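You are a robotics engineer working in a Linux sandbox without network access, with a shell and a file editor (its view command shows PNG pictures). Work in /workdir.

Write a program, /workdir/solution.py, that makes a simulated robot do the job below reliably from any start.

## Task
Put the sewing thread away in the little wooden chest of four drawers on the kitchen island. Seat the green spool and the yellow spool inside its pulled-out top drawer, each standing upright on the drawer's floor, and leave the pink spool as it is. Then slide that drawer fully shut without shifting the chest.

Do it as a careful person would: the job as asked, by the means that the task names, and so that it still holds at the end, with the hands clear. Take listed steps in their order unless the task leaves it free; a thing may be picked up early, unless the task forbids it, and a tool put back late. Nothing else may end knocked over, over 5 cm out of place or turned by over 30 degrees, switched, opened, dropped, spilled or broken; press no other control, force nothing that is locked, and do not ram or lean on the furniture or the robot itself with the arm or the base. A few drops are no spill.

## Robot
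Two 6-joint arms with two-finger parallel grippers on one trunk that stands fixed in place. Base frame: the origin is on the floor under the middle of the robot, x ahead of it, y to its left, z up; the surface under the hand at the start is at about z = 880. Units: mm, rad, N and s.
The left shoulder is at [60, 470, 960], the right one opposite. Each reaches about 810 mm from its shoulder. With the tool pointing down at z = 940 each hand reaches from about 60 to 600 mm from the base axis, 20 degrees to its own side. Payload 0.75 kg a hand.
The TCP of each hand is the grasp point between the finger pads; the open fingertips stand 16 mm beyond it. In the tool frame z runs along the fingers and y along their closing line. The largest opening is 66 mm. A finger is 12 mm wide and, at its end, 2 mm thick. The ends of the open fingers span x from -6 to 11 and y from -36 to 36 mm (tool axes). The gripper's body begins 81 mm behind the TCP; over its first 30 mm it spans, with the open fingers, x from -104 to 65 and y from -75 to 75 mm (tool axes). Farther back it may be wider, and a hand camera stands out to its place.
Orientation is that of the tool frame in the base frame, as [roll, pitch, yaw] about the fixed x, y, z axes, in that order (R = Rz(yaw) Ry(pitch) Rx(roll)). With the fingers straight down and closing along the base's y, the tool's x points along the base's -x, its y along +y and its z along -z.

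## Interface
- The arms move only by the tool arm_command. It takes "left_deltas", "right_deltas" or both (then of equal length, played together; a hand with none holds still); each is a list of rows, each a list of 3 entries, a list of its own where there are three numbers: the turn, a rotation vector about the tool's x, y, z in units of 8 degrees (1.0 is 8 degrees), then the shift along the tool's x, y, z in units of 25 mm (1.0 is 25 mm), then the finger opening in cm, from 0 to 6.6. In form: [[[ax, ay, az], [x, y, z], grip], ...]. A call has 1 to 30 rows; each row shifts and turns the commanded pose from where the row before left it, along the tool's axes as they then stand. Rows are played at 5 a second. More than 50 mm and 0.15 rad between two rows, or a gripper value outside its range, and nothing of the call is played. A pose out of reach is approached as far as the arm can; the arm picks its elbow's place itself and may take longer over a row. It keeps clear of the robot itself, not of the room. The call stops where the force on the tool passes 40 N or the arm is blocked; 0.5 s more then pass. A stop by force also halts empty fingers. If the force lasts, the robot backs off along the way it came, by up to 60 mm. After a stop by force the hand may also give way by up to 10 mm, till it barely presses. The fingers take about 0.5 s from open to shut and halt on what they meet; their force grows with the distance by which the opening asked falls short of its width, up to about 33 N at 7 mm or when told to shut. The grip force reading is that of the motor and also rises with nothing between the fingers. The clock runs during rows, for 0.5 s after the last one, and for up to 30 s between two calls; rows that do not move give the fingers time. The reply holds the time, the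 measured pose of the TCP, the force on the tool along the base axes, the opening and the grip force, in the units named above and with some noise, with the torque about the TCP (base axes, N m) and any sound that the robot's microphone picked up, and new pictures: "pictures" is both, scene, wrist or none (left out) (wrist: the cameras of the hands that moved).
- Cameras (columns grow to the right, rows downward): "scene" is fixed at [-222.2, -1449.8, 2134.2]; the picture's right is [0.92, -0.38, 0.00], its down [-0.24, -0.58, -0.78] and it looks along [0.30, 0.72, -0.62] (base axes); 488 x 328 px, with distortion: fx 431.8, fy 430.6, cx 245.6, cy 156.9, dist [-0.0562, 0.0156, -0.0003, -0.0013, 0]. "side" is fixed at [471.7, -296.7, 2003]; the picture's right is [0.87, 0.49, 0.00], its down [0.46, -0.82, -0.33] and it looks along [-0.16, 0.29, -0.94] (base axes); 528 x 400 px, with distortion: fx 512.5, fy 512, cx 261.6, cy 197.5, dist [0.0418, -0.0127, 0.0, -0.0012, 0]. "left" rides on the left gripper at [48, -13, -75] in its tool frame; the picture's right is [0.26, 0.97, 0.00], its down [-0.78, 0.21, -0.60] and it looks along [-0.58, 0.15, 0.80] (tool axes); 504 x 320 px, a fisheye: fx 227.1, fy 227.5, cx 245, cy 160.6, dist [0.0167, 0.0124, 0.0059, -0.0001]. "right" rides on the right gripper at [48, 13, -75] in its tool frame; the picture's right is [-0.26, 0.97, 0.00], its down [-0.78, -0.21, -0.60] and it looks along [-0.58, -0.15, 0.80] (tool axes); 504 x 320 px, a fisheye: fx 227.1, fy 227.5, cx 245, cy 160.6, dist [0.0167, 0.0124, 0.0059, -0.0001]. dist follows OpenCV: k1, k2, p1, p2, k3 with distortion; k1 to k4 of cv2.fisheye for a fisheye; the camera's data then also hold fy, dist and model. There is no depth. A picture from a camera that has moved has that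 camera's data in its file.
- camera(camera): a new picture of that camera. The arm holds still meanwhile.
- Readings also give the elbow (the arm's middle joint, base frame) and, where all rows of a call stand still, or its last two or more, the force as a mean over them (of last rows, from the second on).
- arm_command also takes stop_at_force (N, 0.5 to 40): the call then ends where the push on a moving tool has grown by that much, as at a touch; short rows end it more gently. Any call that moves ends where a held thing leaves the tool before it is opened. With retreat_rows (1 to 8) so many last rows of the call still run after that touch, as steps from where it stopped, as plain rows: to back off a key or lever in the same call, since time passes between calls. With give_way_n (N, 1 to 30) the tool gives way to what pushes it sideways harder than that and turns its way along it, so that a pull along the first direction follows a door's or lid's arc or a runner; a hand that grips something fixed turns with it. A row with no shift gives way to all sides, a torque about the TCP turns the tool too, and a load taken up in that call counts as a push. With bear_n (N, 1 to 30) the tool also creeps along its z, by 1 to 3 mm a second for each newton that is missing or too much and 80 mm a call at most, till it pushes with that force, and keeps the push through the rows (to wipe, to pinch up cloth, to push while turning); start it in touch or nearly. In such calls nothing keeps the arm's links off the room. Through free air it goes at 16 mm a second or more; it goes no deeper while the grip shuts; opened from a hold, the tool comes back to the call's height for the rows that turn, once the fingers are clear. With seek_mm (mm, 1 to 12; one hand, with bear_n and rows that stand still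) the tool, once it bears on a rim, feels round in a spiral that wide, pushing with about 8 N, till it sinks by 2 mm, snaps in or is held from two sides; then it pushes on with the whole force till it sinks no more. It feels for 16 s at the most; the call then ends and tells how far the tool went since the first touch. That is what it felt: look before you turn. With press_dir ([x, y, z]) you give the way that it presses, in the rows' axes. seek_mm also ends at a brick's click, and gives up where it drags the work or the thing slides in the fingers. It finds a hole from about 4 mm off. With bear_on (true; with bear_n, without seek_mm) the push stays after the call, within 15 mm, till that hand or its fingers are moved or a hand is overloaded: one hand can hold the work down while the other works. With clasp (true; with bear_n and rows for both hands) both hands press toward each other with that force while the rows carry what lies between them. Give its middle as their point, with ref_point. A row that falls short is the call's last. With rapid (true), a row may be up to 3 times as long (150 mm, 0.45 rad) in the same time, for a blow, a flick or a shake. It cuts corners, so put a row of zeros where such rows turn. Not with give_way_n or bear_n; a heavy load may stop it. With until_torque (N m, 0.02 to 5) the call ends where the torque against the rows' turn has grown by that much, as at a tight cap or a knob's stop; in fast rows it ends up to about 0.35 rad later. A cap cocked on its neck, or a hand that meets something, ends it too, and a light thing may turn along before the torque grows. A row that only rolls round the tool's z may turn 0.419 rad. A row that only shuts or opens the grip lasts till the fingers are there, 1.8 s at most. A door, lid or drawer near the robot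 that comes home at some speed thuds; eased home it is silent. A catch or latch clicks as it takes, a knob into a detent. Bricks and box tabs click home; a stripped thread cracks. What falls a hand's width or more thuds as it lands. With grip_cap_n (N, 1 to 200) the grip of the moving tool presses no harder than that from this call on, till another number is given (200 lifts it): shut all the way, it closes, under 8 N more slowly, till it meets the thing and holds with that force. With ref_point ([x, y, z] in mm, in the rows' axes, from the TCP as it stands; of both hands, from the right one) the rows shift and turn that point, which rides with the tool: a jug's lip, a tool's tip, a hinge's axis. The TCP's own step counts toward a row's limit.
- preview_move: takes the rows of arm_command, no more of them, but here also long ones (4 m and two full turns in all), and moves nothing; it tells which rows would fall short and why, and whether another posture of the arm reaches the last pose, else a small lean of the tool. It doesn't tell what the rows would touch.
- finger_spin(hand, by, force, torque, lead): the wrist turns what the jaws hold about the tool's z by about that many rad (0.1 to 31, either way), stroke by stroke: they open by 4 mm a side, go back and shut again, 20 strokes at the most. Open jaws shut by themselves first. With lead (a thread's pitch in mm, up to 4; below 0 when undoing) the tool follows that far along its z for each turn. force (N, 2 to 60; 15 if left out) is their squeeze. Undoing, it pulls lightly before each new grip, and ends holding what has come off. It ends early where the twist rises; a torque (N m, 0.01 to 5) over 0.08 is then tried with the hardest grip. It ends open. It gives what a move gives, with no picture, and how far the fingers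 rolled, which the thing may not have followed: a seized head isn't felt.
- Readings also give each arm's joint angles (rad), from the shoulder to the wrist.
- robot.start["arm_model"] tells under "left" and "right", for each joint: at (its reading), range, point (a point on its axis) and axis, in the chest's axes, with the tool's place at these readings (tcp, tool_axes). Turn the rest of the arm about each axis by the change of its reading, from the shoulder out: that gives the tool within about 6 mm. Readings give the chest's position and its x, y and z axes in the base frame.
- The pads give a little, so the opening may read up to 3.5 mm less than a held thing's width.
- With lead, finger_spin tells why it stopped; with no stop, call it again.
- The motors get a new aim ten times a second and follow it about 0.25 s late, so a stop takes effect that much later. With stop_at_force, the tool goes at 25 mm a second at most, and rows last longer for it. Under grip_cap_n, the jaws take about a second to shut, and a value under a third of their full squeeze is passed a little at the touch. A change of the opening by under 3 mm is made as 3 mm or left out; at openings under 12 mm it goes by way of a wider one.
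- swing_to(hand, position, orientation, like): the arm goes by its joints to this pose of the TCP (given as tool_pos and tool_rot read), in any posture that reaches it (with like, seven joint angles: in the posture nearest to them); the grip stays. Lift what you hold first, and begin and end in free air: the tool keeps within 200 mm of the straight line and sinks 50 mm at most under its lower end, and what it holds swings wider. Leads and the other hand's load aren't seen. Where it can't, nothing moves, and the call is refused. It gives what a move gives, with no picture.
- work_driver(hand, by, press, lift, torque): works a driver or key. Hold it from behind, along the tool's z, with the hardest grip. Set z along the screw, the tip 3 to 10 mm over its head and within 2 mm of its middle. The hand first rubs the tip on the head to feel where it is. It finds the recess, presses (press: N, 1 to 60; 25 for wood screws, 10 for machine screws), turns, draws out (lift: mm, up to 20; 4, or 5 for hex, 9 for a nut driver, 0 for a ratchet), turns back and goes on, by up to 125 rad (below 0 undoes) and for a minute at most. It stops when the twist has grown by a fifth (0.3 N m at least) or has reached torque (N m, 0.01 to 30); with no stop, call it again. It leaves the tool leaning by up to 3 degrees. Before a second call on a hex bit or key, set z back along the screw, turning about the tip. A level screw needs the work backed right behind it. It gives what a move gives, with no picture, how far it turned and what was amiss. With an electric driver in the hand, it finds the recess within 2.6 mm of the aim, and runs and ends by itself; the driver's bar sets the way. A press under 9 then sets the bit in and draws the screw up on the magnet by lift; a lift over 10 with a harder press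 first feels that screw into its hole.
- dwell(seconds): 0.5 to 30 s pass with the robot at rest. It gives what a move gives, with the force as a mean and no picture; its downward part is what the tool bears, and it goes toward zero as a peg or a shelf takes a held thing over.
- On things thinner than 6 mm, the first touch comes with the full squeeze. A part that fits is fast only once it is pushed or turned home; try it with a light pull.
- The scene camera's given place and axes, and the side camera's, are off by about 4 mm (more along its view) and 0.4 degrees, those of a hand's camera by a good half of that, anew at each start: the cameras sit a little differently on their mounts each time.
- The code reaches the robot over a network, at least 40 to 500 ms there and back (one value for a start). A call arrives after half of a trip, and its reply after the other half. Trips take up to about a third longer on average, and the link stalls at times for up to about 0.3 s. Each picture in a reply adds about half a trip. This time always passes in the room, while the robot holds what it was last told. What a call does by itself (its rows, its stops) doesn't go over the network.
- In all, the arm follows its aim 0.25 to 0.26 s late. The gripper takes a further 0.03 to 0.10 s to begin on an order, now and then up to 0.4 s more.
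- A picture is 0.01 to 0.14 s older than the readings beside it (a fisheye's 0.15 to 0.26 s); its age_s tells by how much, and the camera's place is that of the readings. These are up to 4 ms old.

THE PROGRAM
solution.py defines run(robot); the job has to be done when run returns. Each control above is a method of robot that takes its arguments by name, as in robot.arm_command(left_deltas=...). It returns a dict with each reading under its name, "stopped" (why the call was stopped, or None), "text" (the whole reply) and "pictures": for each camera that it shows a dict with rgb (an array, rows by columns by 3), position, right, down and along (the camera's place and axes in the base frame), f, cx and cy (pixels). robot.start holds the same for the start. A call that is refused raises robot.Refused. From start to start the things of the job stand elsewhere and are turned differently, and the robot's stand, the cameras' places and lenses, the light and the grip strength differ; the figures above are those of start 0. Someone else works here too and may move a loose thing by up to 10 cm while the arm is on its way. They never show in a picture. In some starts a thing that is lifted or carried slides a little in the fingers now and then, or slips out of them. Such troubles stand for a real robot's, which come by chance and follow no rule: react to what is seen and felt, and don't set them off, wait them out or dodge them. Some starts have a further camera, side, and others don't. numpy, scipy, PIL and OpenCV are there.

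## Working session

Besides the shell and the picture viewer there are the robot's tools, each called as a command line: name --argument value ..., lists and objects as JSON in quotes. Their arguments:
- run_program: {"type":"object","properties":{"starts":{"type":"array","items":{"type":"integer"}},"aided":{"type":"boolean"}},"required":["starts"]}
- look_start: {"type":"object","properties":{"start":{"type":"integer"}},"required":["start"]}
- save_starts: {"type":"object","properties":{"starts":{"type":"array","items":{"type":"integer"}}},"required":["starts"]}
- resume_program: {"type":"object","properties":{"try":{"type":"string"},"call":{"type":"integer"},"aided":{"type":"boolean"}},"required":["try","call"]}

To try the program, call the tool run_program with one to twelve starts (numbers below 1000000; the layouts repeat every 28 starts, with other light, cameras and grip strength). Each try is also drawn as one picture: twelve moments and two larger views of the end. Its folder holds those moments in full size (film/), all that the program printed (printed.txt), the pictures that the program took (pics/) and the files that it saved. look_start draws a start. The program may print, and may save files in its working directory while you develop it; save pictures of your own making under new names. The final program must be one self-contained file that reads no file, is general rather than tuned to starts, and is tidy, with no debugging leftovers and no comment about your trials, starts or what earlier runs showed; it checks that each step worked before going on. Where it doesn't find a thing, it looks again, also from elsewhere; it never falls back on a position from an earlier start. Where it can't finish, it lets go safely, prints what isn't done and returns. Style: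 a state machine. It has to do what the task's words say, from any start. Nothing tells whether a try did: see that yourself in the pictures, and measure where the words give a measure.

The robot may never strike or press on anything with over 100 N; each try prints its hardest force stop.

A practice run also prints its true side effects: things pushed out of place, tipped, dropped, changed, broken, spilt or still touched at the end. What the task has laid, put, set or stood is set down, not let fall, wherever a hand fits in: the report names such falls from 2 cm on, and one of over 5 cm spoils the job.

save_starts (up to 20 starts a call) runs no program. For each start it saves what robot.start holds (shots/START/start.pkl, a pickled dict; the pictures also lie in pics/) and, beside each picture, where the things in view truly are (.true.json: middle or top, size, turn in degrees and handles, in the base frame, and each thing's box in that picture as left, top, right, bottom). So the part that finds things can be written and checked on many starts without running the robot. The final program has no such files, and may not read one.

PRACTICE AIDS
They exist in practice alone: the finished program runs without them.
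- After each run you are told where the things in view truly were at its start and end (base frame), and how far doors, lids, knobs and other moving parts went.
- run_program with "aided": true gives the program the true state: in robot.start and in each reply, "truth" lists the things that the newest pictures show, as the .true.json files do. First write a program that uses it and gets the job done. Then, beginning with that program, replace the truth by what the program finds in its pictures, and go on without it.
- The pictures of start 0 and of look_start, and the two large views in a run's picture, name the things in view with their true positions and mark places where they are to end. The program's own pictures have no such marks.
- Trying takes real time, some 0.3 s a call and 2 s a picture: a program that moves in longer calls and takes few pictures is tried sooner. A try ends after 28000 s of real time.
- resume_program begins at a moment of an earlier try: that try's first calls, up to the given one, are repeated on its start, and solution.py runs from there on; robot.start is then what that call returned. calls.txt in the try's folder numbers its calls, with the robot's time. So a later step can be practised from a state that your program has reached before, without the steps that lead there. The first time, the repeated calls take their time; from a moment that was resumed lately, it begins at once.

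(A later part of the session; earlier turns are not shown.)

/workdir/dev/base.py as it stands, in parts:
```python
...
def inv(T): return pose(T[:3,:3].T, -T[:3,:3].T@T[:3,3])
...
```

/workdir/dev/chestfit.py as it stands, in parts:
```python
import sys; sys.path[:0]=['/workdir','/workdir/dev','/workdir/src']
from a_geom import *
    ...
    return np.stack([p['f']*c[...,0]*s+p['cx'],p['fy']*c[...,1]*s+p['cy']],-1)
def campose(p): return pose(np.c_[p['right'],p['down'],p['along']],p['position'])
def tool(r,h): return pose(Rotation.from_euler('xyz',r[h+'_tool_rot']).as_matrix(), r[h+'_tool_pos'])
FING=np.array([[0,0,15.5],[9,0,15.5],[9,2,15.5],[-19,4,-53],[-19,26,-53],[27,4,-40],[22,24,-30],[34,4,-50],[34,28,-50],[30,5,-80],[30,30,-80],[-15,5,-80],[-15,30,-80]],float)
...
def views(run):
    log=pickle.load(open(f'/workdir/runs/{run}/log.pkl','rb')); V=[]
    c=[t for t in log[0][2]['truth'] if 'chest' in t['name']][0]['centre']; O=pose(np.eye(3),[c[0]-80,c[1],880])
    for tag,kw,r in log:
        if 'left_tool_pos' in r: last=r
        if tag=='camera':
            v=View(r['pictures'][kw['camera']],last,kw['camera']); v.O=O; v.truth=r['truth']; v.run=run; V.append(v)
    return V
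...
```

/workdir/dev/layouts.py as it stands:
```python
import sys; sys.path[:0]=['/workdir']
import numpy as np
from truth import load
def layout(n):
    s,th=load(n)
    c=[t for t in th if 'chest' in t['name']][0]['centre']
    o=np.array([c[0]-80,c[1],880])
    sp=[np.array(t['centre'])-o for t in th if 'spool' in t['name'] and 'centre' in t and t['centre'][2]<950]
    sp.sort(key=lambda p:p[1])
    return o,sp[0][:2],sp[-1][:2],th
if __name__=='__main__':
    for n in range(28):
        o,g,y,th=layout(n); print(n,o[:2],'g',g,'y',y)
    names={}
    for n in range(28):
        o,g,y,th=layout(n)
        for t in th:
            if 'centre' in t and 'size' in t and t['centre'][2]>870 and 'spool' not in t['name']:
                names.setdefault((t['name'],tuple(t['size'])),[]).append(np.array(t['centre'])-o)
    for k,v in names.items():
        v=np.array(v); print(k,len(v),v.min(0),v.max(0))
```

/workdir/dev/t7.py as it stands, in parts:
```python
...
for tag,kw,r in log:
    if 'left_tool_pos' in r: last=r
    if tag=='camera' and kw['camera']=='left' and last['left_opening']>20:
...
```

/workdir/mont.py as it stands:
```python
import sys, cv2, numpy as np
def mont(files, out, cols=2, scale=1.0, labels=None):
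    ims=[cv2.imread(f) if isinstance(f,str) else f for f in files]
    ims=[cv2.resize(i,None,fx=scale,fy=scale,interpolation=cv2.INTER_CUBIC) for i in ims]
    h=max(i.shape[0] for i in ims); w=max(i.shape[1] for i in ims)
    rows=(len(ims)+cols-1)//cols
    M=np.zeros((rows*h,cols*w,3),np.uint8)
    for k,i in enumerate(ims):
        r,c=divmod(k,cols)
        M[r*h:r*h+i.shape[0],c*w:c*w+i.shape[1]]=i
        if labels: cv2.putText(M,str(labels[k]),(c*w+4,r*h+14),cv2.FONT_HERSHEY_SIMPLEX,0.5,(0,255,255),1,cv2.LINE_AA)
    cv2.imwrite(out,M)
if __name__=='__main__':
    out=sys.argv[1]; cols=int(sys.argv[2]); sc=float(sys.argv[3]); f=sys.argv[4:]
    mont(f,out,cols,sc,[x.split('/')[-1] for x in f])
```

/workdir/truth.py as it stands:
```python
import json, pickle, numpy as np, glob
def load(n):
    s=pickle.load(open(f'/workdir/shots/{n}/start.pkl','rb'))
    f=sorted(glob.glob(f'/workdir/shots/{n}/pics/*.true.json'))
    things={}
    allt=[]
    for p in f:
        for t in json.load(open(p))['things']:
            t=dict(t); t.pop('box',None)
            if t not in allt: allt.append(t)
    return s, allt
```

```bash
cd /workdir && cat > src/a_geom.py <<'E'
"""Seat the green and the yellow spool in the chest's open drawer, then slide the drawer shut.

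The hand cameras do all the measuring. A model of the chest's edges is fitted to each picture,
which tells where the hand truly is; a filter learns the arms' joint offsets from that. Unless a
name says otherwise, places are in the chest's frame: its origin is on the table under the middle
of the chest's front, x points into the chest, y to the left and z up. Units are mm, rad and N.
"""
from dataclasses import dataclass
from itertools import product

import cv2
import numpy as np
from scipy.ndimage import map_coordinates
from scipy.spatial.transform import Rotation

# ------------------------------------------------------------------------------------ geometry

UP = np.array([0.0, 0.0, 1.0])


def turn(vector):
    return Rotation.from_rotvec(vector).as_matrix()


def turn_vector(matrix):
    return Rotation.from_matrix(matrix).as_rotvec()


def rot_y(angle):
    c, s = np.cos(angle), np.sin(angle)
    return np.array([[c, 0, s], [0, 1, 0], [-s, 0, c]])


def rot_z(angle):
    c, s = np.cos(angle), np.sin(angle)
    return np.array([[c, -s, 0], [s, c, 0], [0, 0, 1]])


def pose(rotation, position):
    matrix = np.eye(4)
    matrix[:3, :3], matrix[:3, 3] = rotation, position
    return matrix


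def inverse(frame):
    return pose(frame[:3, :3].T, -frame[:3, :3].T @ frame[:3, 3])


def apply(frame, points):
    return np.asarray(points, float) @ frame[:3, :3].T + frame[:3, 3]


def shifted(frame, offset):
    return pose(frame[:3, :3], frame[:3, 3] + offset)


def nudged(frame, step):
    """The frame turned about its own origin by step[:3] and shifted by step[3:6]."""
    return pose(turn(step[:3]) @ frame[:3, :3], frame[:3, 3] + step[3:6])


def difference(frame, reference):
    """The step that nudges the reference onto the frame."""
    return np.r_[turn_vector(frame[:3, :3] @ reference[:3, :3].T), frame[:3, 3] - reference[:3, 3]]


def length(vectors):
    return np.linalg.norm(vectors, axis=-1)


def unit(vectors):
    return vectors / (length(vectors)[..., None] + 1e-12)


def leaning(heading, tilt):
    """Tool axes with the fingers tilted from straight down toward a heading (both in degrees)."""
    return rot_z(np.radians(heading)) @ rot_y(np.pi - np.radians(tilt))
E
cat > src/b_arm.py <<'E'
# ------------------------------------------------------------------------- the arms and the hands

HANDS = ("left", "right")
SHOULDERS = {"left": np.array([60.0, 470.0, 960.0]), "right": np.array([60.0, -470.0, 960.0])}
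UPPER_ARM, FOREARM, WRIST_TO_TCP, ELBOW_KINK = 305.85, 300.0, 200.0, 0.196
FULL_STRETCH = 598.0
JOINT_RANGES = np.array([[-2.9, -1.6, 0.2, -2.9, 0.25, -2.9], [2.9, 1.15, 2.6, 2.9, 2.08, 2.9]])
FULLY_OPEN = 66.0

# Cross-sections of a finger: z, least and most x, inner and outer y from the jaw's face.
FINGER = np.array([[15.7, 0, 9, 0, 2.5], [0, -6, 12, 0, 9.5], [-21, -13.5, 16.5, 2, 18],
                   [-53, -25, 34, 4, 28], [-81, -20, 34, 5, 30]])
# Rail, camera, camera bracket and wrist, as the opposite corners of boxes in the tool frame.
HAND_BODY = np.array([[[-25, -75, -108], [27, 75, -81]], [[25, -35, -100], [65, 35, -72]],
                      [[-106, -25, -148], [-25, 25, -103]], [[-40, -40, -240], [40, 40, -108]]])
BODY_MARGIN = 6.0


def forward_kinematics(hand, joints):
    """The tool's pose in the base frame."""
    axes = rot_z(joints[0])
    wrist = SHOULDERS[hand] + UPPER_ARM * (axes @ rot_y(joints[1] + ELBOW_KINK))[:, 2]
    axes = axes @ rot_y(joints[1] + joints[2])
    wrist = wrist + FOREARM * axes[:, 2]
    axes = axes @ rot_z(joints[3]) @ rot_y(joints[4]) @ rot_z(joints[5])
    return pose(axes, wrist + WRIST_TO_TCP * axes[:, 2])


def inverse_kinematics(hand, tool):
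    """The joint angles, elbow up, for a tool pose in the base frame, or as near to it as can be."""
    wrist = tool[:3, 3] - WRIST_TO_TCP * tool[:3, 2] - SHOULDERS[hand]
    span = min(length(wrist), UPPER_ARM + FOREARM - 1)
    waist, slope = np.arctan2(wrist[1], wrist[0]), np.arctan2(length(wrist[:2]), wrist[2])
    upper = slope - np.arccos((UPPER_ARM**2 + span**2 - FOREARM**2) / (2 * UPPER_ARM * span))
    fore = slope + np.arccos((FOREARM**2 + span**2 - UPPER_ARM**2) / (2 * FOREARM * span))
    rest = (rot_z(waist) @ rot_y(fore)).T @ tool[:3, :3]
    return np.array([waist, upper - ELBOW_KINK, fore - upper + ELBOW_KINK,
                     np.arctan2(rest[1, 2], rest[0, 2]), np.arccos(np.clip(rest[2, 2], -1, 1)),
                     np.arctan2(rest[2, 1], -rest[2, 0])])


def finger_outline(opening, spacing=5.0):
    """The corners of both fingers' cross-sections, as [finger, section, corner, xyz]."""
    z = np.linspace(FINGER[0, 0], FINGER[-1, 0], int((FINGER[0, 0] - FINGER[-1, 0]) / spacing) + 1)
    x0, x1, y0, y1 = (np.interp(-z, -FINGER[:, 0], FINGER[:, i]) for i in range(1, 5))
    corners = np.stack([np.c_[x, y + opening / 2, z] for x in (x0, x1) for y in (y0, y1)], 1)
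    return np.stack([corners, corners * [1, -1, 1]])


def body_points(spacing=22.0):
    """Points on the surface of the hand's body, with a margin for what lies between them."""
    points = []
    for low, high in HAND_BODY:
        counts = np.ceil((high - low) / spacing).astype(int) + 1
        grid = np.array(list(product(*(np.linspace(0, 1, n) for n in counts))))
        grid = grid[np.isin(grid[:, :2], (0, 1)).any(1) | (grid[:, 2] == 1)]
        points.append(low - BODY_MARGIN + grid * (high - low + 2 * BODY_MARGIN))
    return np.concatenate(points)


BODY_POINTS = body_points()
E
cat > src/c_chest.py <<'E'
# ------------------------------------------------------------------------------ the chest's shape

CHEST_DEPTH, CHEST_HALF_WIDTH, CHEST_HEIGHT = 160.0, 106.0, 146.0
TOP_BOARD, SIDE_BOARD, FRONT_BOARD = 6.5, 8.0, 8.0
DRAWER_Y, DRAWER_PITCH, DRAWER_LENGTH, FULL_SLIDE = 50.0, 65.4, 145.0, 112.0
DRAWER_INSIDE, DRAWER_OUTSIDE, DRAWER_FLOOR, DRAWER_WALL_Z = 41.0, 44.7, 79.5, (75.6, 126.6)
FRONT_HALF_WIDTH, FRONT_Z = 48.3, (72.2, 136.4)
LABEL_HALF_WIDTH, LABEL_Z, KNOB_Z = 28.1, (114.9, 128.8), 98.0
TABLE_SHADE, NO_SHADE = 0.66, -1.0


@dataclass
class Box:
    low: np.ndarray
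    high: np.ndarray
    shades: tuple  # how bright its front, its sides and its top look
    slides: bool
    edged: bool


def chest_boxes(slide):
    """The chest's parts, with the thread drawer pulled out by the given length."""
    boxes = []

    def add(x, y, z, shades=(NO_SHADE,) * 3, slides=False, edged=True):
        corners = np.sort(np.array([x, y, z], float), 1).T - [slide * slides, 0, 0]
        boxes.append(Box(*corners, shades, slides, edged and shades[0] != NO_SHADE))

    def about(middle, half):
        return middle - half, middle + half

    depth, inner, ceiling = (0, CHEST_DEPTH), CHEST_HALF_WIDTH - SIDE_BOARD, CHEST_HEIGHT - TOP_BOARD
    add(depth, about(0, CHEST_HALF_WIDTH), (ceiling, CHEST_HEIGHT), (0.25, 0.33, 0.62))
    add((1, CHEST_DEPTH), (-inner, inner), (0, FRONT_Z[0]), (0.15,) * 3, edged=False)
    add((1, CHEST_DEPTH), (-inner, 3), (FRONT_Z[0], ceiling), (0.15,) * 3, edged=False)
    for side in (-1, 1):
        add(depth, (side * inner, side * CHEST_HALF_WIDTH), (0, ceiling), (0.25, 0.33, 0.33))
        add((0, DRAWER_LENGTH), DRAWER_Y + side * np.array([DRAWER_INSIDE, DRAWER_OUTSIDE]),
            DRAWER_WALL_Z, (0.5, 0.55, 0.8), True)
    inside = about(DRAWER_Y, DRAWER_INSIDE)
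    add((0, DRAWER_LENGTH), inside, (DRAWER_WALL_Z[0], DRAWER_FLOOR), (0.5, 0.5, 0.7), True, False)
    add((DRAWER_LENGTH - 3, DRAWER_LENGTH), inside, DRAWER_WALL_Z, (0.2,) * 3, True, False)
    for y, drop in product((DRAWER_Y, -DRAWER_Y), (0, DRAWER_PITCH)):
        slides, face = y > 0 and drop == 0, -FRONT_BOARD
        add((face, 0), about(y, FRONT_HALF_WIDTH), np.subtract(FRONT_Z, drop), (0.3, 0.35, 0.52), slides)
        add((face - 0.2, face), about(y, LABEL_HALF_WIDTH), np.subtract(LABEL_Z, drop), (0.62,) * 3, slides)
        add((face - 22, face - 10), about(y, 10), about(KNOB_Z - drop, 10), slides=slides)
        add((face - 10, face), about(y, 5), about(KNOB_Z - drop, 5), slides=slides)
    return boxes


def cast_rays(boxes, origin, directions):
    """For each ray: how far it goes, and the shade and the number of the face that it meets."""
    low, high = np.array([b.low for b in boxes]), np.array([b.high for b in boxes])
    steps = 1 / np.where(np.abs(directions) < 1e-9, 1e-9, directions)[:, None, :]
    first, second = (low - origin) * steps, (high - origin) * steps
    entries = np.minimum(first, second)
    entry, leave = entries.max(2), np.maximum(first, second).min(2)
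    distances = np.where((entry < leave) & (entry > 0), entry, np.inf)
    rays, nearest = np.arange(len(directions)), distances.argmin(1)
    axis, distance = entries[rays, nearest].argmax(1), distances[rays, nearest]
    met, shades = np.isfinite(distance), np.array([b.shades for b in boxes])[nearest, axis]
    return distance, np.where(met, shades, TABLE_SHADE), np.where(met, 3 * nearest + axis, -1)


@dataclass
class Edges:
    points: np.ndarray
    tangents: np.ndarray
    to_bright: np.ndarray
    slides: np.ndarray


def visible_edges(slide, eye, spacing=4.0):
    """Points along those edges of the chest that show as a step of brightness from the eye."""
    boxes, samples = chest_boxes(slide), []
    for box, axis in product((b for b in boxes if b.edged), range(3)):
        size, across = box.high - box.low, [(axis + 1) % 3, (axis + 2) % 3]
        count = int(size[axis] / spacing)
        for corner in product(*((0, 1) if size[i] > 1 else (0,) for i in across)):
            shares = np.zeros((count, 3))
            shares[:, axis], shares[:, across] = (np.arange(count) + 0.5) / max(count, 1), corner
            samples.append(np.c_[box.low + shares * size, np.tile([axis, box.slides], (count, 1))])
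    samples = np.concatenate(samples)
    points, tangents = samples[:, :3], np.eye(3)[samples[:, 3].astype(int)]
    distance, sight = length(points - eye), unit(points - eye)
    aside = unit(np.cross(sight, tangents))
    (far_a, shade_a, face_a), (far_b, shade_b, face_b) = (
        cast_rays(boxes, eye, unit(sight + side * aside)) for side in (0.003, -0.003))
    contrast = np.log(np.abs(shade_a / shade_b))
    keep = ((np.minimum(far_a, far_b) > distance - 5) & (face_a != face_b)
            & (np.minimum(np.abs(far_a - distance), np.abs(far_b - distance)) < 5)
            & (np.minimum(shade_a, shade_b) > 0) & (np.abs(contrast) > 0.2)
            & (np.abs((sight * tangents).sum(1)) < 0.97))
    return Edges(points[keep], tangents[keep], (aside * np.sign(contrast)[:, None])[keep], samples[keep, 4])
E
cat > src/d_view.py <<'E'
# -------------------------------------------------------------------------- pictures and edge fits

FIELD_OF_VIEW = 1.12
# Sharp edges of a finger that its camera sees: two ends, and the way to the bright side.
FINGER_EDGES = np.array([[[8.98, 4.48, 13.61], [16.45, 17.94, -21.21], [1, 0, 0.5]],
                         [[-1.2, -0.02, 13.03], [-17.9, 4.46, -33.65], [-1, 0, 0]],
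                         [[2.01, -0.26, 15.66], [7.02, -0.17, 15.86], [0, 0, 1]]])


class View:
    """A picture from a hand's fisheye camera; `camera` is that camera's pose once it is known."""

    def __init__(self, picture, mount, opening):
        self.focal = np.array([picture["f"], picture["fy"]])
        self.centre = np.array([picture["cx"], picture["cy"]])
        self.distortion = np.r_[np.asarray(picture["dist"])[::-1], 1]
        self.rgb = picture["rgb"].astype(np.float32)
        self.brightness = np.log(cv2.GaussianBlur(self.rgb @ np.float32([0.25, 0.35, 0.4]), (0, 0), 0.6) + 20)
        self.mount, self.opening, self.camera = mount, opening, None
        self.free = np.zeros(self.brightness.shape, np.uint8)
        cv2.circle(self.free, tuple(self.centre.astype(int).tolist()), int(self.focal[0] * FIELD_OF_VIEW), 1, -1)
        for finger in self.project(mount, finger_outline(opening, 12.0)):
            for pair in zip(finger, finger[1:]):
                self.hide(np.concatenate(pair))

    def hide(self, pixels):
        """Leave the hull of these pixels out of the fits."""
        cv2.fillConvexPoly(self.free, cv2.convexHull(np.round(pixels).astype(np.int32)), 0)

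    def free_of(self, margin):
        return cv2.erode(self.free, np.ones((2 * margin + 1,) * 2, np.uint8),
                         borderType=cv2.BORDER_CONSTANT, borderValue=0)

    def pixels(self, local):
        radius = length(local[..., :2]) + 1e-9
        angle = np.arctan2(radius, local[..., 2])
        scale = angle * np.polyval(self.distortion, angle**2) / radius
        return local[..., :2] * scale[..., None] * self.focal + self.centre

    def project(self, camera, points):
        return self.pixels((points - camera[:3, 3]) @ camera[:3, :3])

    def rays(self, pixels):
        flat = (pixels - self.centre) / self.focal
        angle = length(flat)
        for _ in range(5):
            angle = length(flat) / np.polyval(self.distortion, angle**2)
        local = np.concatenate([unit(flat) * np.sin(angle)[..., None], np.cos(angle)[..., None]], -1)
        return local @ self.camera[:3, :3].T

    def edge_pixels(self, camera, edges):
        """Where edges lie in the picture, their directions and their normals to the bright side."""
        pixels = self.project(camera, edges.points)
        along = unit(self.project(camera, edges.points + 0.5 * edges.tangents) - pixels)
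        normals = along[:, ::-1] * [-1, 1]
        bright = self.project(camera, edges.points + 0.5 * edges.to_bright) - pixels
        return pixels, along, normals * np.sign((normals * bright).sum(1))[:, None]

    def nearest_steps(self, pixels, along, normals, radius):
        """How far along each normal the likeliest rise in brightness lies, and its height."""
        offsets = np.arange(-radius - 1, radius + 1.01, 0.5)
        probes = pixels[:, None] + normals[:, None] * offsets[:, None] + np.multiply.outer([-1, 0, 1], along)[:, :, None]
        profiles = map_coordinates(self.brightness, [probes[..., 1], probes[..., 0]], order=1, mode="nearest").mean(0)
        rises = profiles[:, 2:] - profiles[:, :-2]
        before, here, after, offsets = rises[:, :-2], rises[:, 1:-1], rises[:, 2:], offsets[2:-2]
        peaks = (here >= after) & (here > before) & (here > 0.025)
        merits = peaks * np.minimum(here, 0.15) * np.exp(-((offsets / radius) ** 2))
        best = np.arange(len(pixels)), merits.argmax(1)
        bend = np.minimum(before[best] - 2 * here[best] + after[best], -1e-6)
        refined = offsets[best[1]] + 0.25 * np.clip((before[best] - after[best]) / bend, -1, 1)
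        return refined, here[best] * peaks[best]


def look_up(image, pixels):
    index = np.round(pixels).astype(int)
    return image[..., index[..., 1].clip(0, image.shape[-2] - 1), index[..., 0].clip(0, image.shape[-1] - 1)]


@dataclass
class Fit:
    camera: np.ndarray
    slide: float
    covariance: np.ndarray  # of the camera's turn and shift, and of the slide
    matched: int
    expected: int

    @property
    def merit(self):
        return self.matched - 0.4 * self.expected

    @property
    def sound(self):
        return self.matched >= 30 and self.matched >= 0.5 * self.expected


def fit_edges(view, edges_from, free, start, guess, covariance, radii, noise=1.5):
    """Move a camera pose and the drawer's slide from the start until the edges lie on the picture's.

    Start and guess are (camera, slide); the guess holds the fit as firmly as its covariance says.
    """
    (camera, slide), stiffness = start, np.linalg.inv(covariance)
    for radius in radii:
        edges = edges_from(slide, camera[:3, 3])
        pixels, along, normals = view.edge_pixels(camera, edges)
        shown = look_up(free, pixels) > 0
        if shown.sum() < 15:
            return Fit(*guess, covariance, 0, 0)
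        offsets, heights = view.nearest_steps(pixels[shown], along[shown], normals[shown], radius)
        slopes = [((view.project(nudged(camera, step), edges.points) - pixels) * normals).sum(1) / step.sum()
                  for step in np.diag([1e-4] * 3 + [1e-2] * 3)]
        slopes = np.stack(slopes + [slopes[3] * edges.slides], 1)[shown]
        pull, step = stiffness @ np.r_[difference(guess[0], camera), guess[1] - slide], np.zeros(7)
        for _ in range(6):
            misses = offsets - slopes @ step
            weights = np.minimum(heights / 0.1, 1) / (1 + (misses / (0.3 * radius)) ** 2) ** 2 / noise**2
            information = slopes.T @ (slopes * weights[:, None]) + stiffness
            step = np.linalg.solve(information, slopes.T @ (weights * offsets) + pull)
        camera, slide = nudged(camera, step), slide + step[6]
    matched = (np.abs(offsets - slopes @ step) < 0.9) & (heights > 0.04)
    return Fit(camera, slide, np.linalg.inv(information), int(matched.sum()), len(matched))


def measure_mount(view):
    """The camera's true pose on its hand, from the edges of the open fingers."""
    parts = []
    for (first, last, to_bright), mirror in product(FINGER_EDGES, ([1, 1, 1], [1, -1, 1])):
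        points = np.linspace(first, last, int(length(last - first) / 3) + 3) + [0, view.opening / 2, 0]
        parts += [np.array([point, unit(last - first), to_bright]) * mirror for point in points]
    edges = Edges(*np.swapaxes(parts, 0, 1), np.zeros(len(parts)))
    guess, covariance = (view.mount, 0.0), np.diag([0.003] * 3 + [2.0] * 4) ** 2
    fit = fit_edges(view, lambda *_: edges, np.ones_like(view.free), guess, guess, covariance,
                    (16, 12, 8, 4, 3, 2), noise=0.7)
    return fit.camera if fit.sound else None


def search_chest(view, guesses, covariance, seeds=6):
    """Fit the chest from poor guesses: try many poses about each, then refine the likeliest."""
    smooth, free = cv2.GaussianBlur(view.brightness, (0, 0), 0.8), view.free_of(5)
    dx, dy = (cv2.Sobel(smooth, cv2.CV_32F, *order) / 0.48 for order in ((1, 0), (0, 1)))
    angles = np.arange(16)[:, None, None] * np.pi / 8
    evidence = dx * np.cos(angles) + dy * np.sin(angles) - 1.5 * np.abs(dy * np.cos(angles) - dx * np.sin(angles))
    evidence = np.stack([cv2.GaussianBlur(cv2.dilate(layer, np.ones((5, 5), np.uint8)), (0, 0), 2.0)
                         for layer in np.clip(evidence, 0, 1)])
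    evidence, random = (evidence - 0.4) * free, np.random.default_rng(0)

    def likeliest(start, spread, count):
        camera, slide = start
        edges = visible_edges(slide, camera[:3, 3], 8.0)
        normals = view.edge_pixels(camera, edges)[2]
        layers = np.round(np.arctan2(normals[:, 1], normals[:, 0]) * 8 / np.pi).astype(int) % 16
        steps = spread * random.multivariate_normal(np.zeros(7), covariance, count)
        points = edges.points - steps[:, 6, None, None] * np.outer(edges.slides, [1, 0, 0])
        local = (points - (camera[:3, 3] + steps[:, None, 3:6])) @ (turn(steps[:, :3]) @ camera[:3, :3])
        index = np.round(view.pixels(local.astype(np.float32))).astype(int).clip(0, np.array(free.shape[::-1]) - 1)
        scores = evidence[layers, index[..., 1], index[..., 0]].sum(1)
        return [(scores[i], (nudged(camera, steps[i]), slide + steps[i, 6])) for i in np.argsort(-scores)[:seeds]]

    found = [(*best, guess) for guess in guesses for best in likeliest(guess, 1.0, max(600, 5000 // len(guesses)))]
    fits = []
    for _, start, guess in sorted(found, key=lambda entry: -entry[0])[:seeds]:
        start = likeliest(start, 0.35, 1000)[0][1]
        fits.append((fit_edges(view, visible_edges, free, start, guess, covariance, (7, 5, 3, 2, 2)), guess))
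    return max(fits, key=lambda entry: entry[0].merit)
E
cat > src/e_world.py <<'E'
# ------------------------------------------------------------- where the chest and the hands are

TABLE_Z = 880.0
OFFSET_SPREAD = np.radians([1.5, 1.5, 2.0, 2.5, 3.0, 3.0])
PLAY_SPREAD = np.radians([0.15, 0.2, 0.25, 0.4, 0.4, 0.4])
CHEST_SPREAD = np.array([25.0, 25.0, 4.0, 0.12])
CHEST_GUESSES = list(product(range(330, 571, 60), range(-180, 181, 60), (-0.3, 0.0, 0.3)))


class Calibration:
    """A Kalman filter of the chest's place and of what each joint's reading is off by.

    Its state is the chest's x, y, z and yaw in the base frame, the drawer's slide, and for each
    arm six steady offsets and six of play, which fade and are renewed as that arm moves.
    """

    STEADY = {"left": slice(5, 11), "right": slice(17, 23)}
    PLAY = {"left": slice(11, 17), "right": slice(23, 29)}

    def __init__(self):
        self.state = np.r_[0, 0, TABLE_Z, 0, FULL_SLIDE, np.zeros(24)]
        self.covariance = np.diag(np.r_[CHEST_SPREAD, 4.0, np.tile(np.r_[OFFSET_SPREAD, PLAY_SPREAD], 2)] ** 2)
        self.chest_found = False

    @property
    def chest(self):
        return pose(rot_z(self.state[3]), self.state[:3])

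    @property
    def slide(self):
        return self.state[4]

    def offsets(self, hand):
        return self.state[self.STEADY[hand]] + self.state[self.PLAY[hand]]

    def tool(self, hand, joints):
        return inverse(self.chest) @ forward_kinematics(hand, joints + self.offsets(hand))

    def joints(self, hand, tool):
        return inverse_kinematics(hand, self.chest @ tool) - self.offsets(hand)

    def arm_moved(self, hand, change):
        kept, play = np.exp(-length(change) / 0.5), self.PLAY[hand]
        self.state[play] *= kept
        self.covariance[play] *= kept
        self.covariance[:, play] *= kept
        self.covariance[play, play] += np.diag((1 - kept**2) * PLAY_SPREAD**2)

    def loosen(self, shift=0.0, slide=0.0):
        """Allow for the chest or its drawer having moved by about that much."""
        self.covariance[:5, :5] += np.diag([shift, shift, 0, shift / 200, slide]) ** 2

    def linearised(self, hand, joints, mount):
        """The expected (camera, slide), how it changes with the state, and its covariance."""
        state, camera = self.state, self.tool(hand, joints) @ mount
        slopes = np.zeros((7, len(state)))
        for i, step in enumerate(1e-5 * np.eye(len(state))):
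            self.state = state + step
            slopes[:6, i] = difference(self.tool(hand, joints) @ mount, camera) / 1e-5
        self.state, slopes[6, 4] = state, 1
        unexplained = np.diag([0.002] * 3 + [0.5] * 3 + [0.2]) ** 2
        return (camera, self.slide), slopes, slopes @ self.covariance @ slopes.T + unexplained

    def find_chest(self, view, hand, joints):
        """Search the whole work area in a picture; the best place becomes the state's."""
        lens = forward_kinematics(hand, joints + self.offsets(hand)) @ view.mount
        places = [pose(rot_z(yaw), [x, y, self.state[2]]) for x, y, yaw in CHEST_GUESSES]
        self.state[[0, 1, 3]] = np.mean(CHEST_GUESSES, 0)
        covariance = self.linearised(hand, joints, view.mount)[2]
        fit, _ = search_chest(view, [(inverse(place) @ lens, self.slide) for place in places], covariance, 10)
        if not fit.sound or fit.matched < 100:
            return None
        place = lens @ inverse(fit.camera)
        self.state[[0, 1, 3]] = *place[:2, 3], np.arctan2(place[1, 0], place[0, 0])
        return fit.camera, fit.slide

    def observe(self, view, hand, joints):
        """Fit the chest in a picture and learn from it; tells whether the chest was recognised."""
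        start = None
        if not self.chest_found:
            start = self.find_chest(view, hand, joints)
            if start is None:
                return False
        guess, slopes, covariance = self.linearised(hand, joints, view.mount)
        fit = fit_edges(view, visible_edges, view.free_of(5), start or guess, guess, covariance, (7, 5, 3, 2, 2))
        if not fit.sound or (start is None and np.trace(covariance[:3, :3]) > 0.03**2):
            fit = max(fit, search_chest(view, [guess], covariance)[0], key=lambda found: found.merit)
        view.camera, view.fit = (fit.camera if fit.sound else guess[0]), fit
        if fit.sound:
            gain = self.covariance @ slopes.T @ np.linalg.inv(covariance)
            self.state = self.state + gain @ np.r_[difference(fit.camera, guess[0]), fit.slide - guess[1]]
            self.covariance = self.covariance - gain @ (covariance - fit.covariance) @ gain.T
            self.chest_found = True
        return fit.sound
E
cat > dev/lib.py <<'E'
import glob, sys, pickle, json, time
sys.path[:0]=['/workdir','/workdir/dev']
for _f in sorted(glob.glob('/workdir/src/*.py')): exec(compile(open(_f).read(),_f,'exec'))
np.set_printoptions(precision=2, suppress=True, linewidth=170)
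from mont import mont
def read_tool(r,h): return pose(Rotation.from_euler('xyz',r[h+'_tool_rot']).as_matrix(), r[h+'_tool_pos'])
def campose(p): return pose(np.c_[p['right'],p['down'],p['along']],p['position'])
def draw(v,s=2,cam=None,slide=112):
    im=cv2.resize(v.rgb.astype(np.uint8)[...,::-1],None,fx=s,fy=s,interpolation=cv2.INTER_CUBIC)
    fr=cv2.resize(v.free,None,fx=s,fy=s); im[cv2.morphologyEx(fr,cv2.MORPH_GRADIENT,np.ones((2,2),np.uint8))>0]=(255,0,255)
    cam=v.camera if cam is None else cam
    if cam is not None:
        e=visible_edges(slide,cam[:3,3]); px,al,no=v.edge_pixels(cam,e); k=look_up(v.free_of(5),px)>0
        off,h=v.nearest_steps(px[k],al[k],no[k],2)
        for u,g in zip(px[k],(abs(off)<.9)&(h>.04)): cv2.circle(im,tuple(np.round((u+.5)*s-.5).astype(int)),1,(0,255,0) if g else (0,0,255),-1)
    return im
E
cat > dev/t11.py <<'E'
from lib import *
from layouts import layout
from truth import load
ims=[]
for n in map(int,sys.argv[1:]):
    s,_=load(n); o=layout(n)[0]
    for h in HANDS[:1]:
        p=s['pictures'][h]; T=read_tool(s,h); m=inverse(T)@campose(p); v=View(p,m,s[h+'_opening']); m2=measure_mount(v)
        v=View(p,m2,s[h+'_opening']); C=Calibration(); t=time.time(); ok=C.observe(v,h,inverse_kinematics(h,T))
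        print(n,h,difference(m2,m)[3:],ok,(C.state[:3]-o),C.state[3:5],(v.fit.matched,v.fit.expected) if ok else '',round(time.time()-t,1),flush=True)
        ims.append(draw(v,1))
mont(ims,'/workdir/v/a.png',4)
E
cd dev && python3 t11.py 0 1 2 3 4 5 6 7 8 9 10 11
```

```text
0 left [-0.87  0.96  4.11] True [ 9.54 -3.17  0.5 ] [  0.02 112.35] (140, 181) 3.6
1 left [ 1.9  -0.02 -2.09] True [-9.6   0.04 -1.17] [  0.01 112.99] (188, 243) 3.5
2 left [ 0.94 -2.43 -3.04] True [-7.45  5.04 -0.58] [ -0.03 110.31] (176, 234) 3.6
3 left [ 1.15 -0.94 -2.09] True [-15.9    0.37  -0.92] [ -0.05 110.39] (220, 242) 3.6
4 left [ 3.3   0.7  -2.21] True [ 3.38 16.7  -0.83] [  0.08 110.86] (199, 249) 3.6
5 left [-0.08 -1.36 -0.91] False [-20.   0.   0.] [  0. 112.]  3.5
6 left [ 0.23  1.52 -3.73] False [-20.   0.   0.] [  0. 112.]  3.5
7 left [-2.63  3.49  2.2 ] True [ 1.56 -0.41 -0.36] [  0.03 111.7 ] (161, 194) 3.6
8 left [-4.11 -0.53  0.16] True [ 5.54 -1.73  0.06] [  0.02 111.61] (130, 175) 3.5
9 left [-1.31  1.38 -2.05] True [-9.98 -1.53 -0.78] [ -0.06 110.67] (171, 216) 3.7
10 left [ 2.5  -0.93 -3.46] True [ 5.63 10.54 -0.27] [  0.05 113.19] (183, 243) 3.6
11 left [ 1.4  -2.56 -3.58] True [14.84 11.61  0.42] [  0.07 112.38] (205, 223) 3.4
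```

View /workdir/v/a.png

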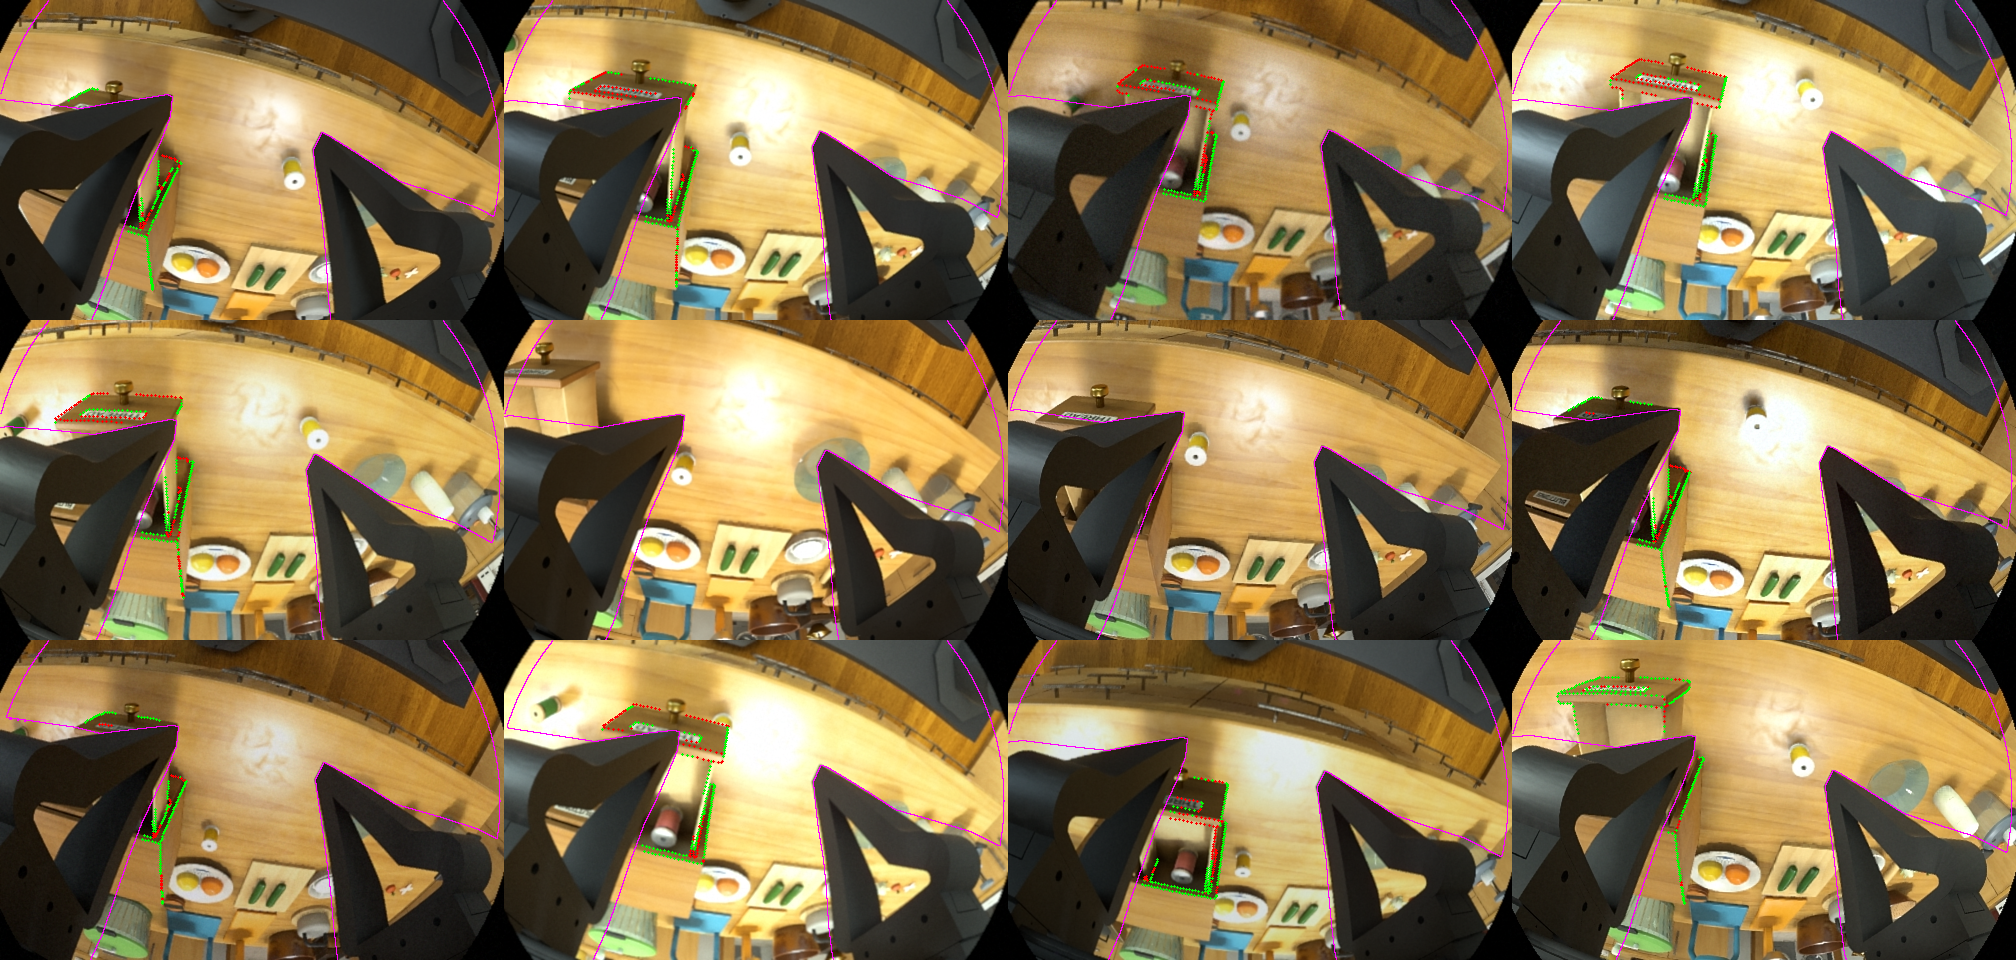

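```bash
cd /workdir && cat > dev/t12.py <<'E'
from lib import *
out=[]
for run in sys.argv[1:]:
    log=pickle.load(open(f'/workdir/runs/{run}/log.pkl','rb')); s=log[0][2]; M={}; q={}
    for h in HANDS:
        p=s['pictures'][h]; T=read_tool(s,h); M[h]=measure_mount(View(p,inverse(T)@campose(p),s[h+'_opening'])); q[h]=inverse_kinematics(h,T)
    C=Calibration(); c=[t for t in s['truth'] if 'chest' in t['name']][0]['centre']; o=np.array([c[0]-80,c[1],880])
    for tag,kw,r in log:
        if 'left_tool_pos' in r: last=r
        if tag=='camera':
            h=kw['camera']; j=inverse_kinematics(h,read_tool(last,h)); C.arm_moved(h,j-q[h]); q[h]=j
            v=View(r['pictures'][h],M[h],last[h+'_opening']); before=C.tool(h,j); t=time.time(); ok=C.observe(v,h,j); d=difference(C.tool(h,j),before)
            print(run,h[0],ok,v.fit.matched,v.fit.expected,np.degrees(d[:3]).round(1),d[3:].round(1),round(C.slide,1),round(time.time()-t,1))
            v.truth=[(np.array(t['centre'])-o) for t in r['truth'] if 'spool' in t['name']]; v.hand=h; v.run=run; out.append(v)
    print(C.state[:3]-o,C.state[3],np.degrees(C.state[5:11]),np.degrees(C.state[17:23]))
pickle.dump([v.__dict__ for v in out],open('/workdir/v/views.pkl','wb'))
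E
cd dev && python3 t12.py 005_start11 005_start12 005_start14 005_start19 005_start25 005_start26 > /tmp/o.txt; head -52 /tmp/o.txt; grep -c False /tmp/o.txt; grep False /tmp/o.txt; grep '^\[' /tmp/o.txt
```

```text
005_start11 l True 339 400 [-0.3 -2.7 -3.5] [-419.8   -5.8    3.2] 112.5 3.7
005_start11 l True 364 426 [ 0.3 -0.1  0.1] [ 2.8 -2.1 -0.3] 112.3 0.1
005_start11 l True 333 429 [ 0.1 -0.1 -0.1] [-0.6  0.5  1. ] 112.2 0.1
005_start11 l True 342 396 [ 0.1 -0.   0.1] [ 0.6  0.5 -0.6] 112.1 0.1
005_start11 l True 392 454 [ 0.2 -0.1 -0.2] [ 0.2  0.2 -0.2] 112.1 0.1
005_start11 l True 341 442 [ 0.1 -0.1 -0.1] [-0.   0.1 -0.1] 112.1 0.1
005_start11 l True 263 352 [-0.1  0.1  0.1] [-0.7 -1.1 -0.2] 112.1 0.1
005_start11 l True 279 330 [0.1 0.1 0.1] [0.  0.5 0. ] 112.1 0.1
005_start11 l True 324 454 [ 0.4 -0.3 -0.1] [ 0.4  1.9 -1.6] 112.1 0.1
005_start11 l False 161 343 [0. 0. 0.] [0. 0. 0.] 112.1 0.8
005_start11 l True 103 191 [ 0.4 -0.1 -0.4] [ 0.4  1.  -1.3] 112.1 0.1
005_start11 l True 71 110 [ 0.3 -0.2 -0.1] [-0.5  3.8 -1.8] 112.1 0.1
005_start11 l True 232 298 [ 0.1 -0.  -0.1] [-0.3  0.5  0.4] 112.2 0.1
005_start11 l True 365 419 [-0.3  0.   0. ] [-0.1 -1.   0.5] 112.2 0.1
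005_start11 r True 248 373 [ 1.4 -1.  -0.1] [7.9 8.5 0.5] 112.2 1.1
005_start11 r True 333 481 [-0.1 -0.2 -0.1] [-1.1  0.2  1. ] 112.2 0.1
005_start11 r True 282 433 [ 0.2 -0.2  0.2] [-0.1 -0.9  0.4] 112.2 0.1
005_start11 r True 305 489 [-0.  -0.1  0.2] [-0.1 -1.   0.9] 112.2 0.1
005_start11 r True 235 379 [ 0.   0.1 -0.1] [ 0.3 -0.4  0.1] 112.3 0.1
005_start11 r True 289 445 [-0.1 -0.1  0.1] [ 0.2  0.1 -0.3] 112.3 0.1
005_start11 r True 269 473 [-0.1 -0.   0.2] [ 0.6  1.  -0.7] 112.3 0.1
005_start11 r True 252 395 [-0.2 -0.1  0.2] [ 0.7 -0.4  0.1] 112.3 0.1
005_start11 r True 86 113 [-0.  -0.5  0.2] [-0.4 -3.1  0.8] 112.3 0.1
005_start11 r True 323 483 [ 0. -0.  0.] [-0.1  0.3  0.1] 112.3 0.1
[ 7.98  2.09 -0.38] -0.001694046379773215 [-0.38  0.57 -1.03  2.12 -1.27  4.01] [ 0.14  0.39 -0.84 -0.26 -1.48  0.16]
005_start12 l True 326 441 [-2.6 -0.8 -1.1] [-422.3   -6.6    4.8] 112.0 3.5
005_start12 l True 401 457 [ 0.3 -0.   0. ] [ 0.7 -0.9 -0.5] 111.6 0.1
005_start12 l True 371 443 [ 0.3 -0.2  0. ] [-1.1 -1.   0.1] 111.6 0.1
005_start12 l True 310 395 [ 0.2 -0.1  0.1] [ 0.3  1.2 -0.4] 111.7 0.1
005_start12 l True 367 448 [-0.1  0.  -0.1] [-0.3  0.3  0.5] 111.7 0.1
005_start12 l True 327 438 [-0.   0.  -0.3] [-0.5 -0.  -0.2] 111.8 0.1
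005_start12 l True 286 360 [-0.  -0.2 -0. ] [-0.6 -0.5  0.1] 111.8 0.1
005_start12 l True 247 336 [0.1 0.  0.1] [ 0.2  0.6 -0.2] 111.9 0.1
005_start12 l True 279 455 [ 0.1 -0.   0.1] [-1.6  0.9 -1. ] 111.9 0.1
005_start12 l True 185 314 [ 0.4 -0.1 -0.2] [-1.6  2.1 -1.8] 111.9 0.1
005_start12 l True 158 220 [ 0.1 -0.  -0.2] [-0.1  0.2 -1. ] 112.0 0.1
005_start12 l True 82 102 [0.2 0.2 0.1] [-0.1  0.5 -1.4] 112.0 0.1
005_start12 l True 244 314 [ 0.1 -0.3 -0.2] [0.6 0.4 0.6] 112.0 0.1
005_start12 l True 389 450 [-0.2 -0.   0.2] [-0.  -0.5  0.6] 111.9 0.1
005_start12 r True 312 404 [-0.1 -2.3 -0.1] [ 4.7  4.3 -3.2] 111.9 1.0
005_start12 r True 363 498 [ 0.2  0.1 -0.2] [-0.5  0.4  0.8] 111.9 0.1
005_start12 r True 307 427 [-0.1  0.  -0.1] [ 0.4 -1.3 -0. ] 112.0 0.1
005_start12 r True 368 497 [ 0.1 -0.4 -0. ] [ 1.  -1.3  2. ] 112.0 0.1
005_start12 r True 308 433 [-0.1  0.1 -0.2] [ 0.5 -0.9 -0.8] 112.0 0.1
005_start12 r True 314 461 [0.1 0.  0. ] [-0.   0.5  0.1] 112.0 0.1
005_start12 r True 238 440 [-0. -0. -0.] [ 1.3  0.4 -0.5] 112.0 0.1
005_start12 r True 234 359 [ 0.1 -0.1 -0.1] [-0.2 -0.5  0.3] 112.0 0.1
005_start12 r True 80 107 [ 0.2 -0.5  0.1] [ 0.3 -2.5  2.1] 112.0 0.1
005_start12 r True 376 498 [ 0.1  0.2 -0.1] [-0.3  0.6 -0.6] 112.0 0.1
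[11.47 -0.95 -3.05] -0.006821701084709259 [ 0.66  0.45 -0.64 -0.7  -2.36  1.93] [-0.07  0.9  -0.65 -1.54 -1.67 -1.2 ]
005_start14 l True 230 297 [-1.2  1.5 -2.7] [-423.4   53.3    4.8] 114.6 3.6
005_start14 l True 419 464 [ 0.4 -0.1  0.3] [ 6.8 -2.  -2. ] 113.1 0.1
6
005_start11 l False 161 343 [0. 0. 0.] [0. 0. 0.] 112.1 0.8
005_start19 r False 170 341 [0. 0. 0.] [0. 0. 0.] 112.2 0.9
005_start19 r False 231 508 [0. 0. 0.] [0. 0. 0.] 112.2 1.0
005_start19 r False 196 439 [0. 0. 0.] [0. 0. 0.] 112.2 1.0
005_start25 r False 51 107 [0. 0. 0.] [0. 0. 0.] 112.7 0.7
005_start26 r False 218 452 [0. 0. 0.] [0. 0. 0.] 112.1 1.1
[ 7.98  2.09 -0.38] -0.001694046379773215 [-0.38  0.57 -1.03  2.12 -1.27  4.01] [ 0.14  0.39 -0.84 -0.26 -1.48  0.16]
[11.47 -0.95 -3.05] -0.006821701084709259 [ 0.66  0.45 -0.64 -0.7  -2.36  1.93] [-0.07  0.9  -0.65 -1.54 -1.67 -1.2 ]
[ 4.41  0.62 -1.46] 0.0030565436589517093 [ 1.36 -0.08 -0.29 -2.26  0.47  2.91] [ 0.23 -0.2   0.2  -0.35 -1.95  1.2 ]
[12.56  4.06 -4.86] 0.0019798999153209447 [ 1.2   0.95 -0.26  0.24 -1.38  0.49] [-1.89 -0.84  0.96  5.1  -2.08  0.73]
[-0.72  0.94 -1.01] -0.005105237010226989 [ 0.3   0.87 -0.95  1.51  2.49 -1.98] [ 1.54 -0.   -0.1  -2.29 -1.15 -4.02]
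[ 5.82  4.79 -3.82] -0.000607725653138556 [ 1.06  0.36 -0.29  0.36  0.72  0.93] [-0.63 -0.33  0.59  3.25 -3.14 -4.08]
```

```bash
cd /workdir && cat > dev/t13.py <<'E'
from lib import *
V=[]
for d in pickle.load(open('/workdir/v/views.pkl','rb')):
    v=View.__new__(View); v.__dict__=d; V.append(v)
ims=[]
rng=np.random.default_rng(int(sys.argv[1]))
for v in [V[i] for i in rng.permutation(len(V))]:
    rgb=cv2.GaussianBlur(v.rgb,(0,0),.6)+10
    a=np.log(rgb[...,1]/rgb[...,0]); b=np.log(rgb[...,2]/rgb[...,1])
    g=np.minimum(a,-b); y=-b+2*np.minimum(a,-0.1)-6*np.maximum(a,0)
    for c in v.truth:
        if c[2]>60: continue
        px=v.project(v.camera,c); d=length(c-v.camera[:3,3]); r=227*36/d
        if not look_up(v.free_of(8),px): continue
        if cast_rays(chest_boxes(112),v.camera[:3,3],unit(c-v.camera[:3,3])[None])[0][0]<d: continue
        M=np.array([[50/r,0,50-px[0]*50/r],[0,50/r,50-px[1]*50/r]])
        f=np.clip((y+.2)/1.2,0,1) if c[1]>0 else np.clip((g+.3)/.8,0,1)
        ims.append(np.vstack([cv2.warpAffine(v.rgb[...,::-1].astype(np.uint8),M,(100,100)),cv2.applyColorMap((cv2.warpAffine(f,M,(100,100))*255).astype(np.uint8),cv2.COLORMAP_JET)]))
    if len(ims)>=64: break
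mont(ims[:64],'/workdir/v/a.png',16)
E
cd dev && python3 t13.py 0
```

```text
(no output)
```

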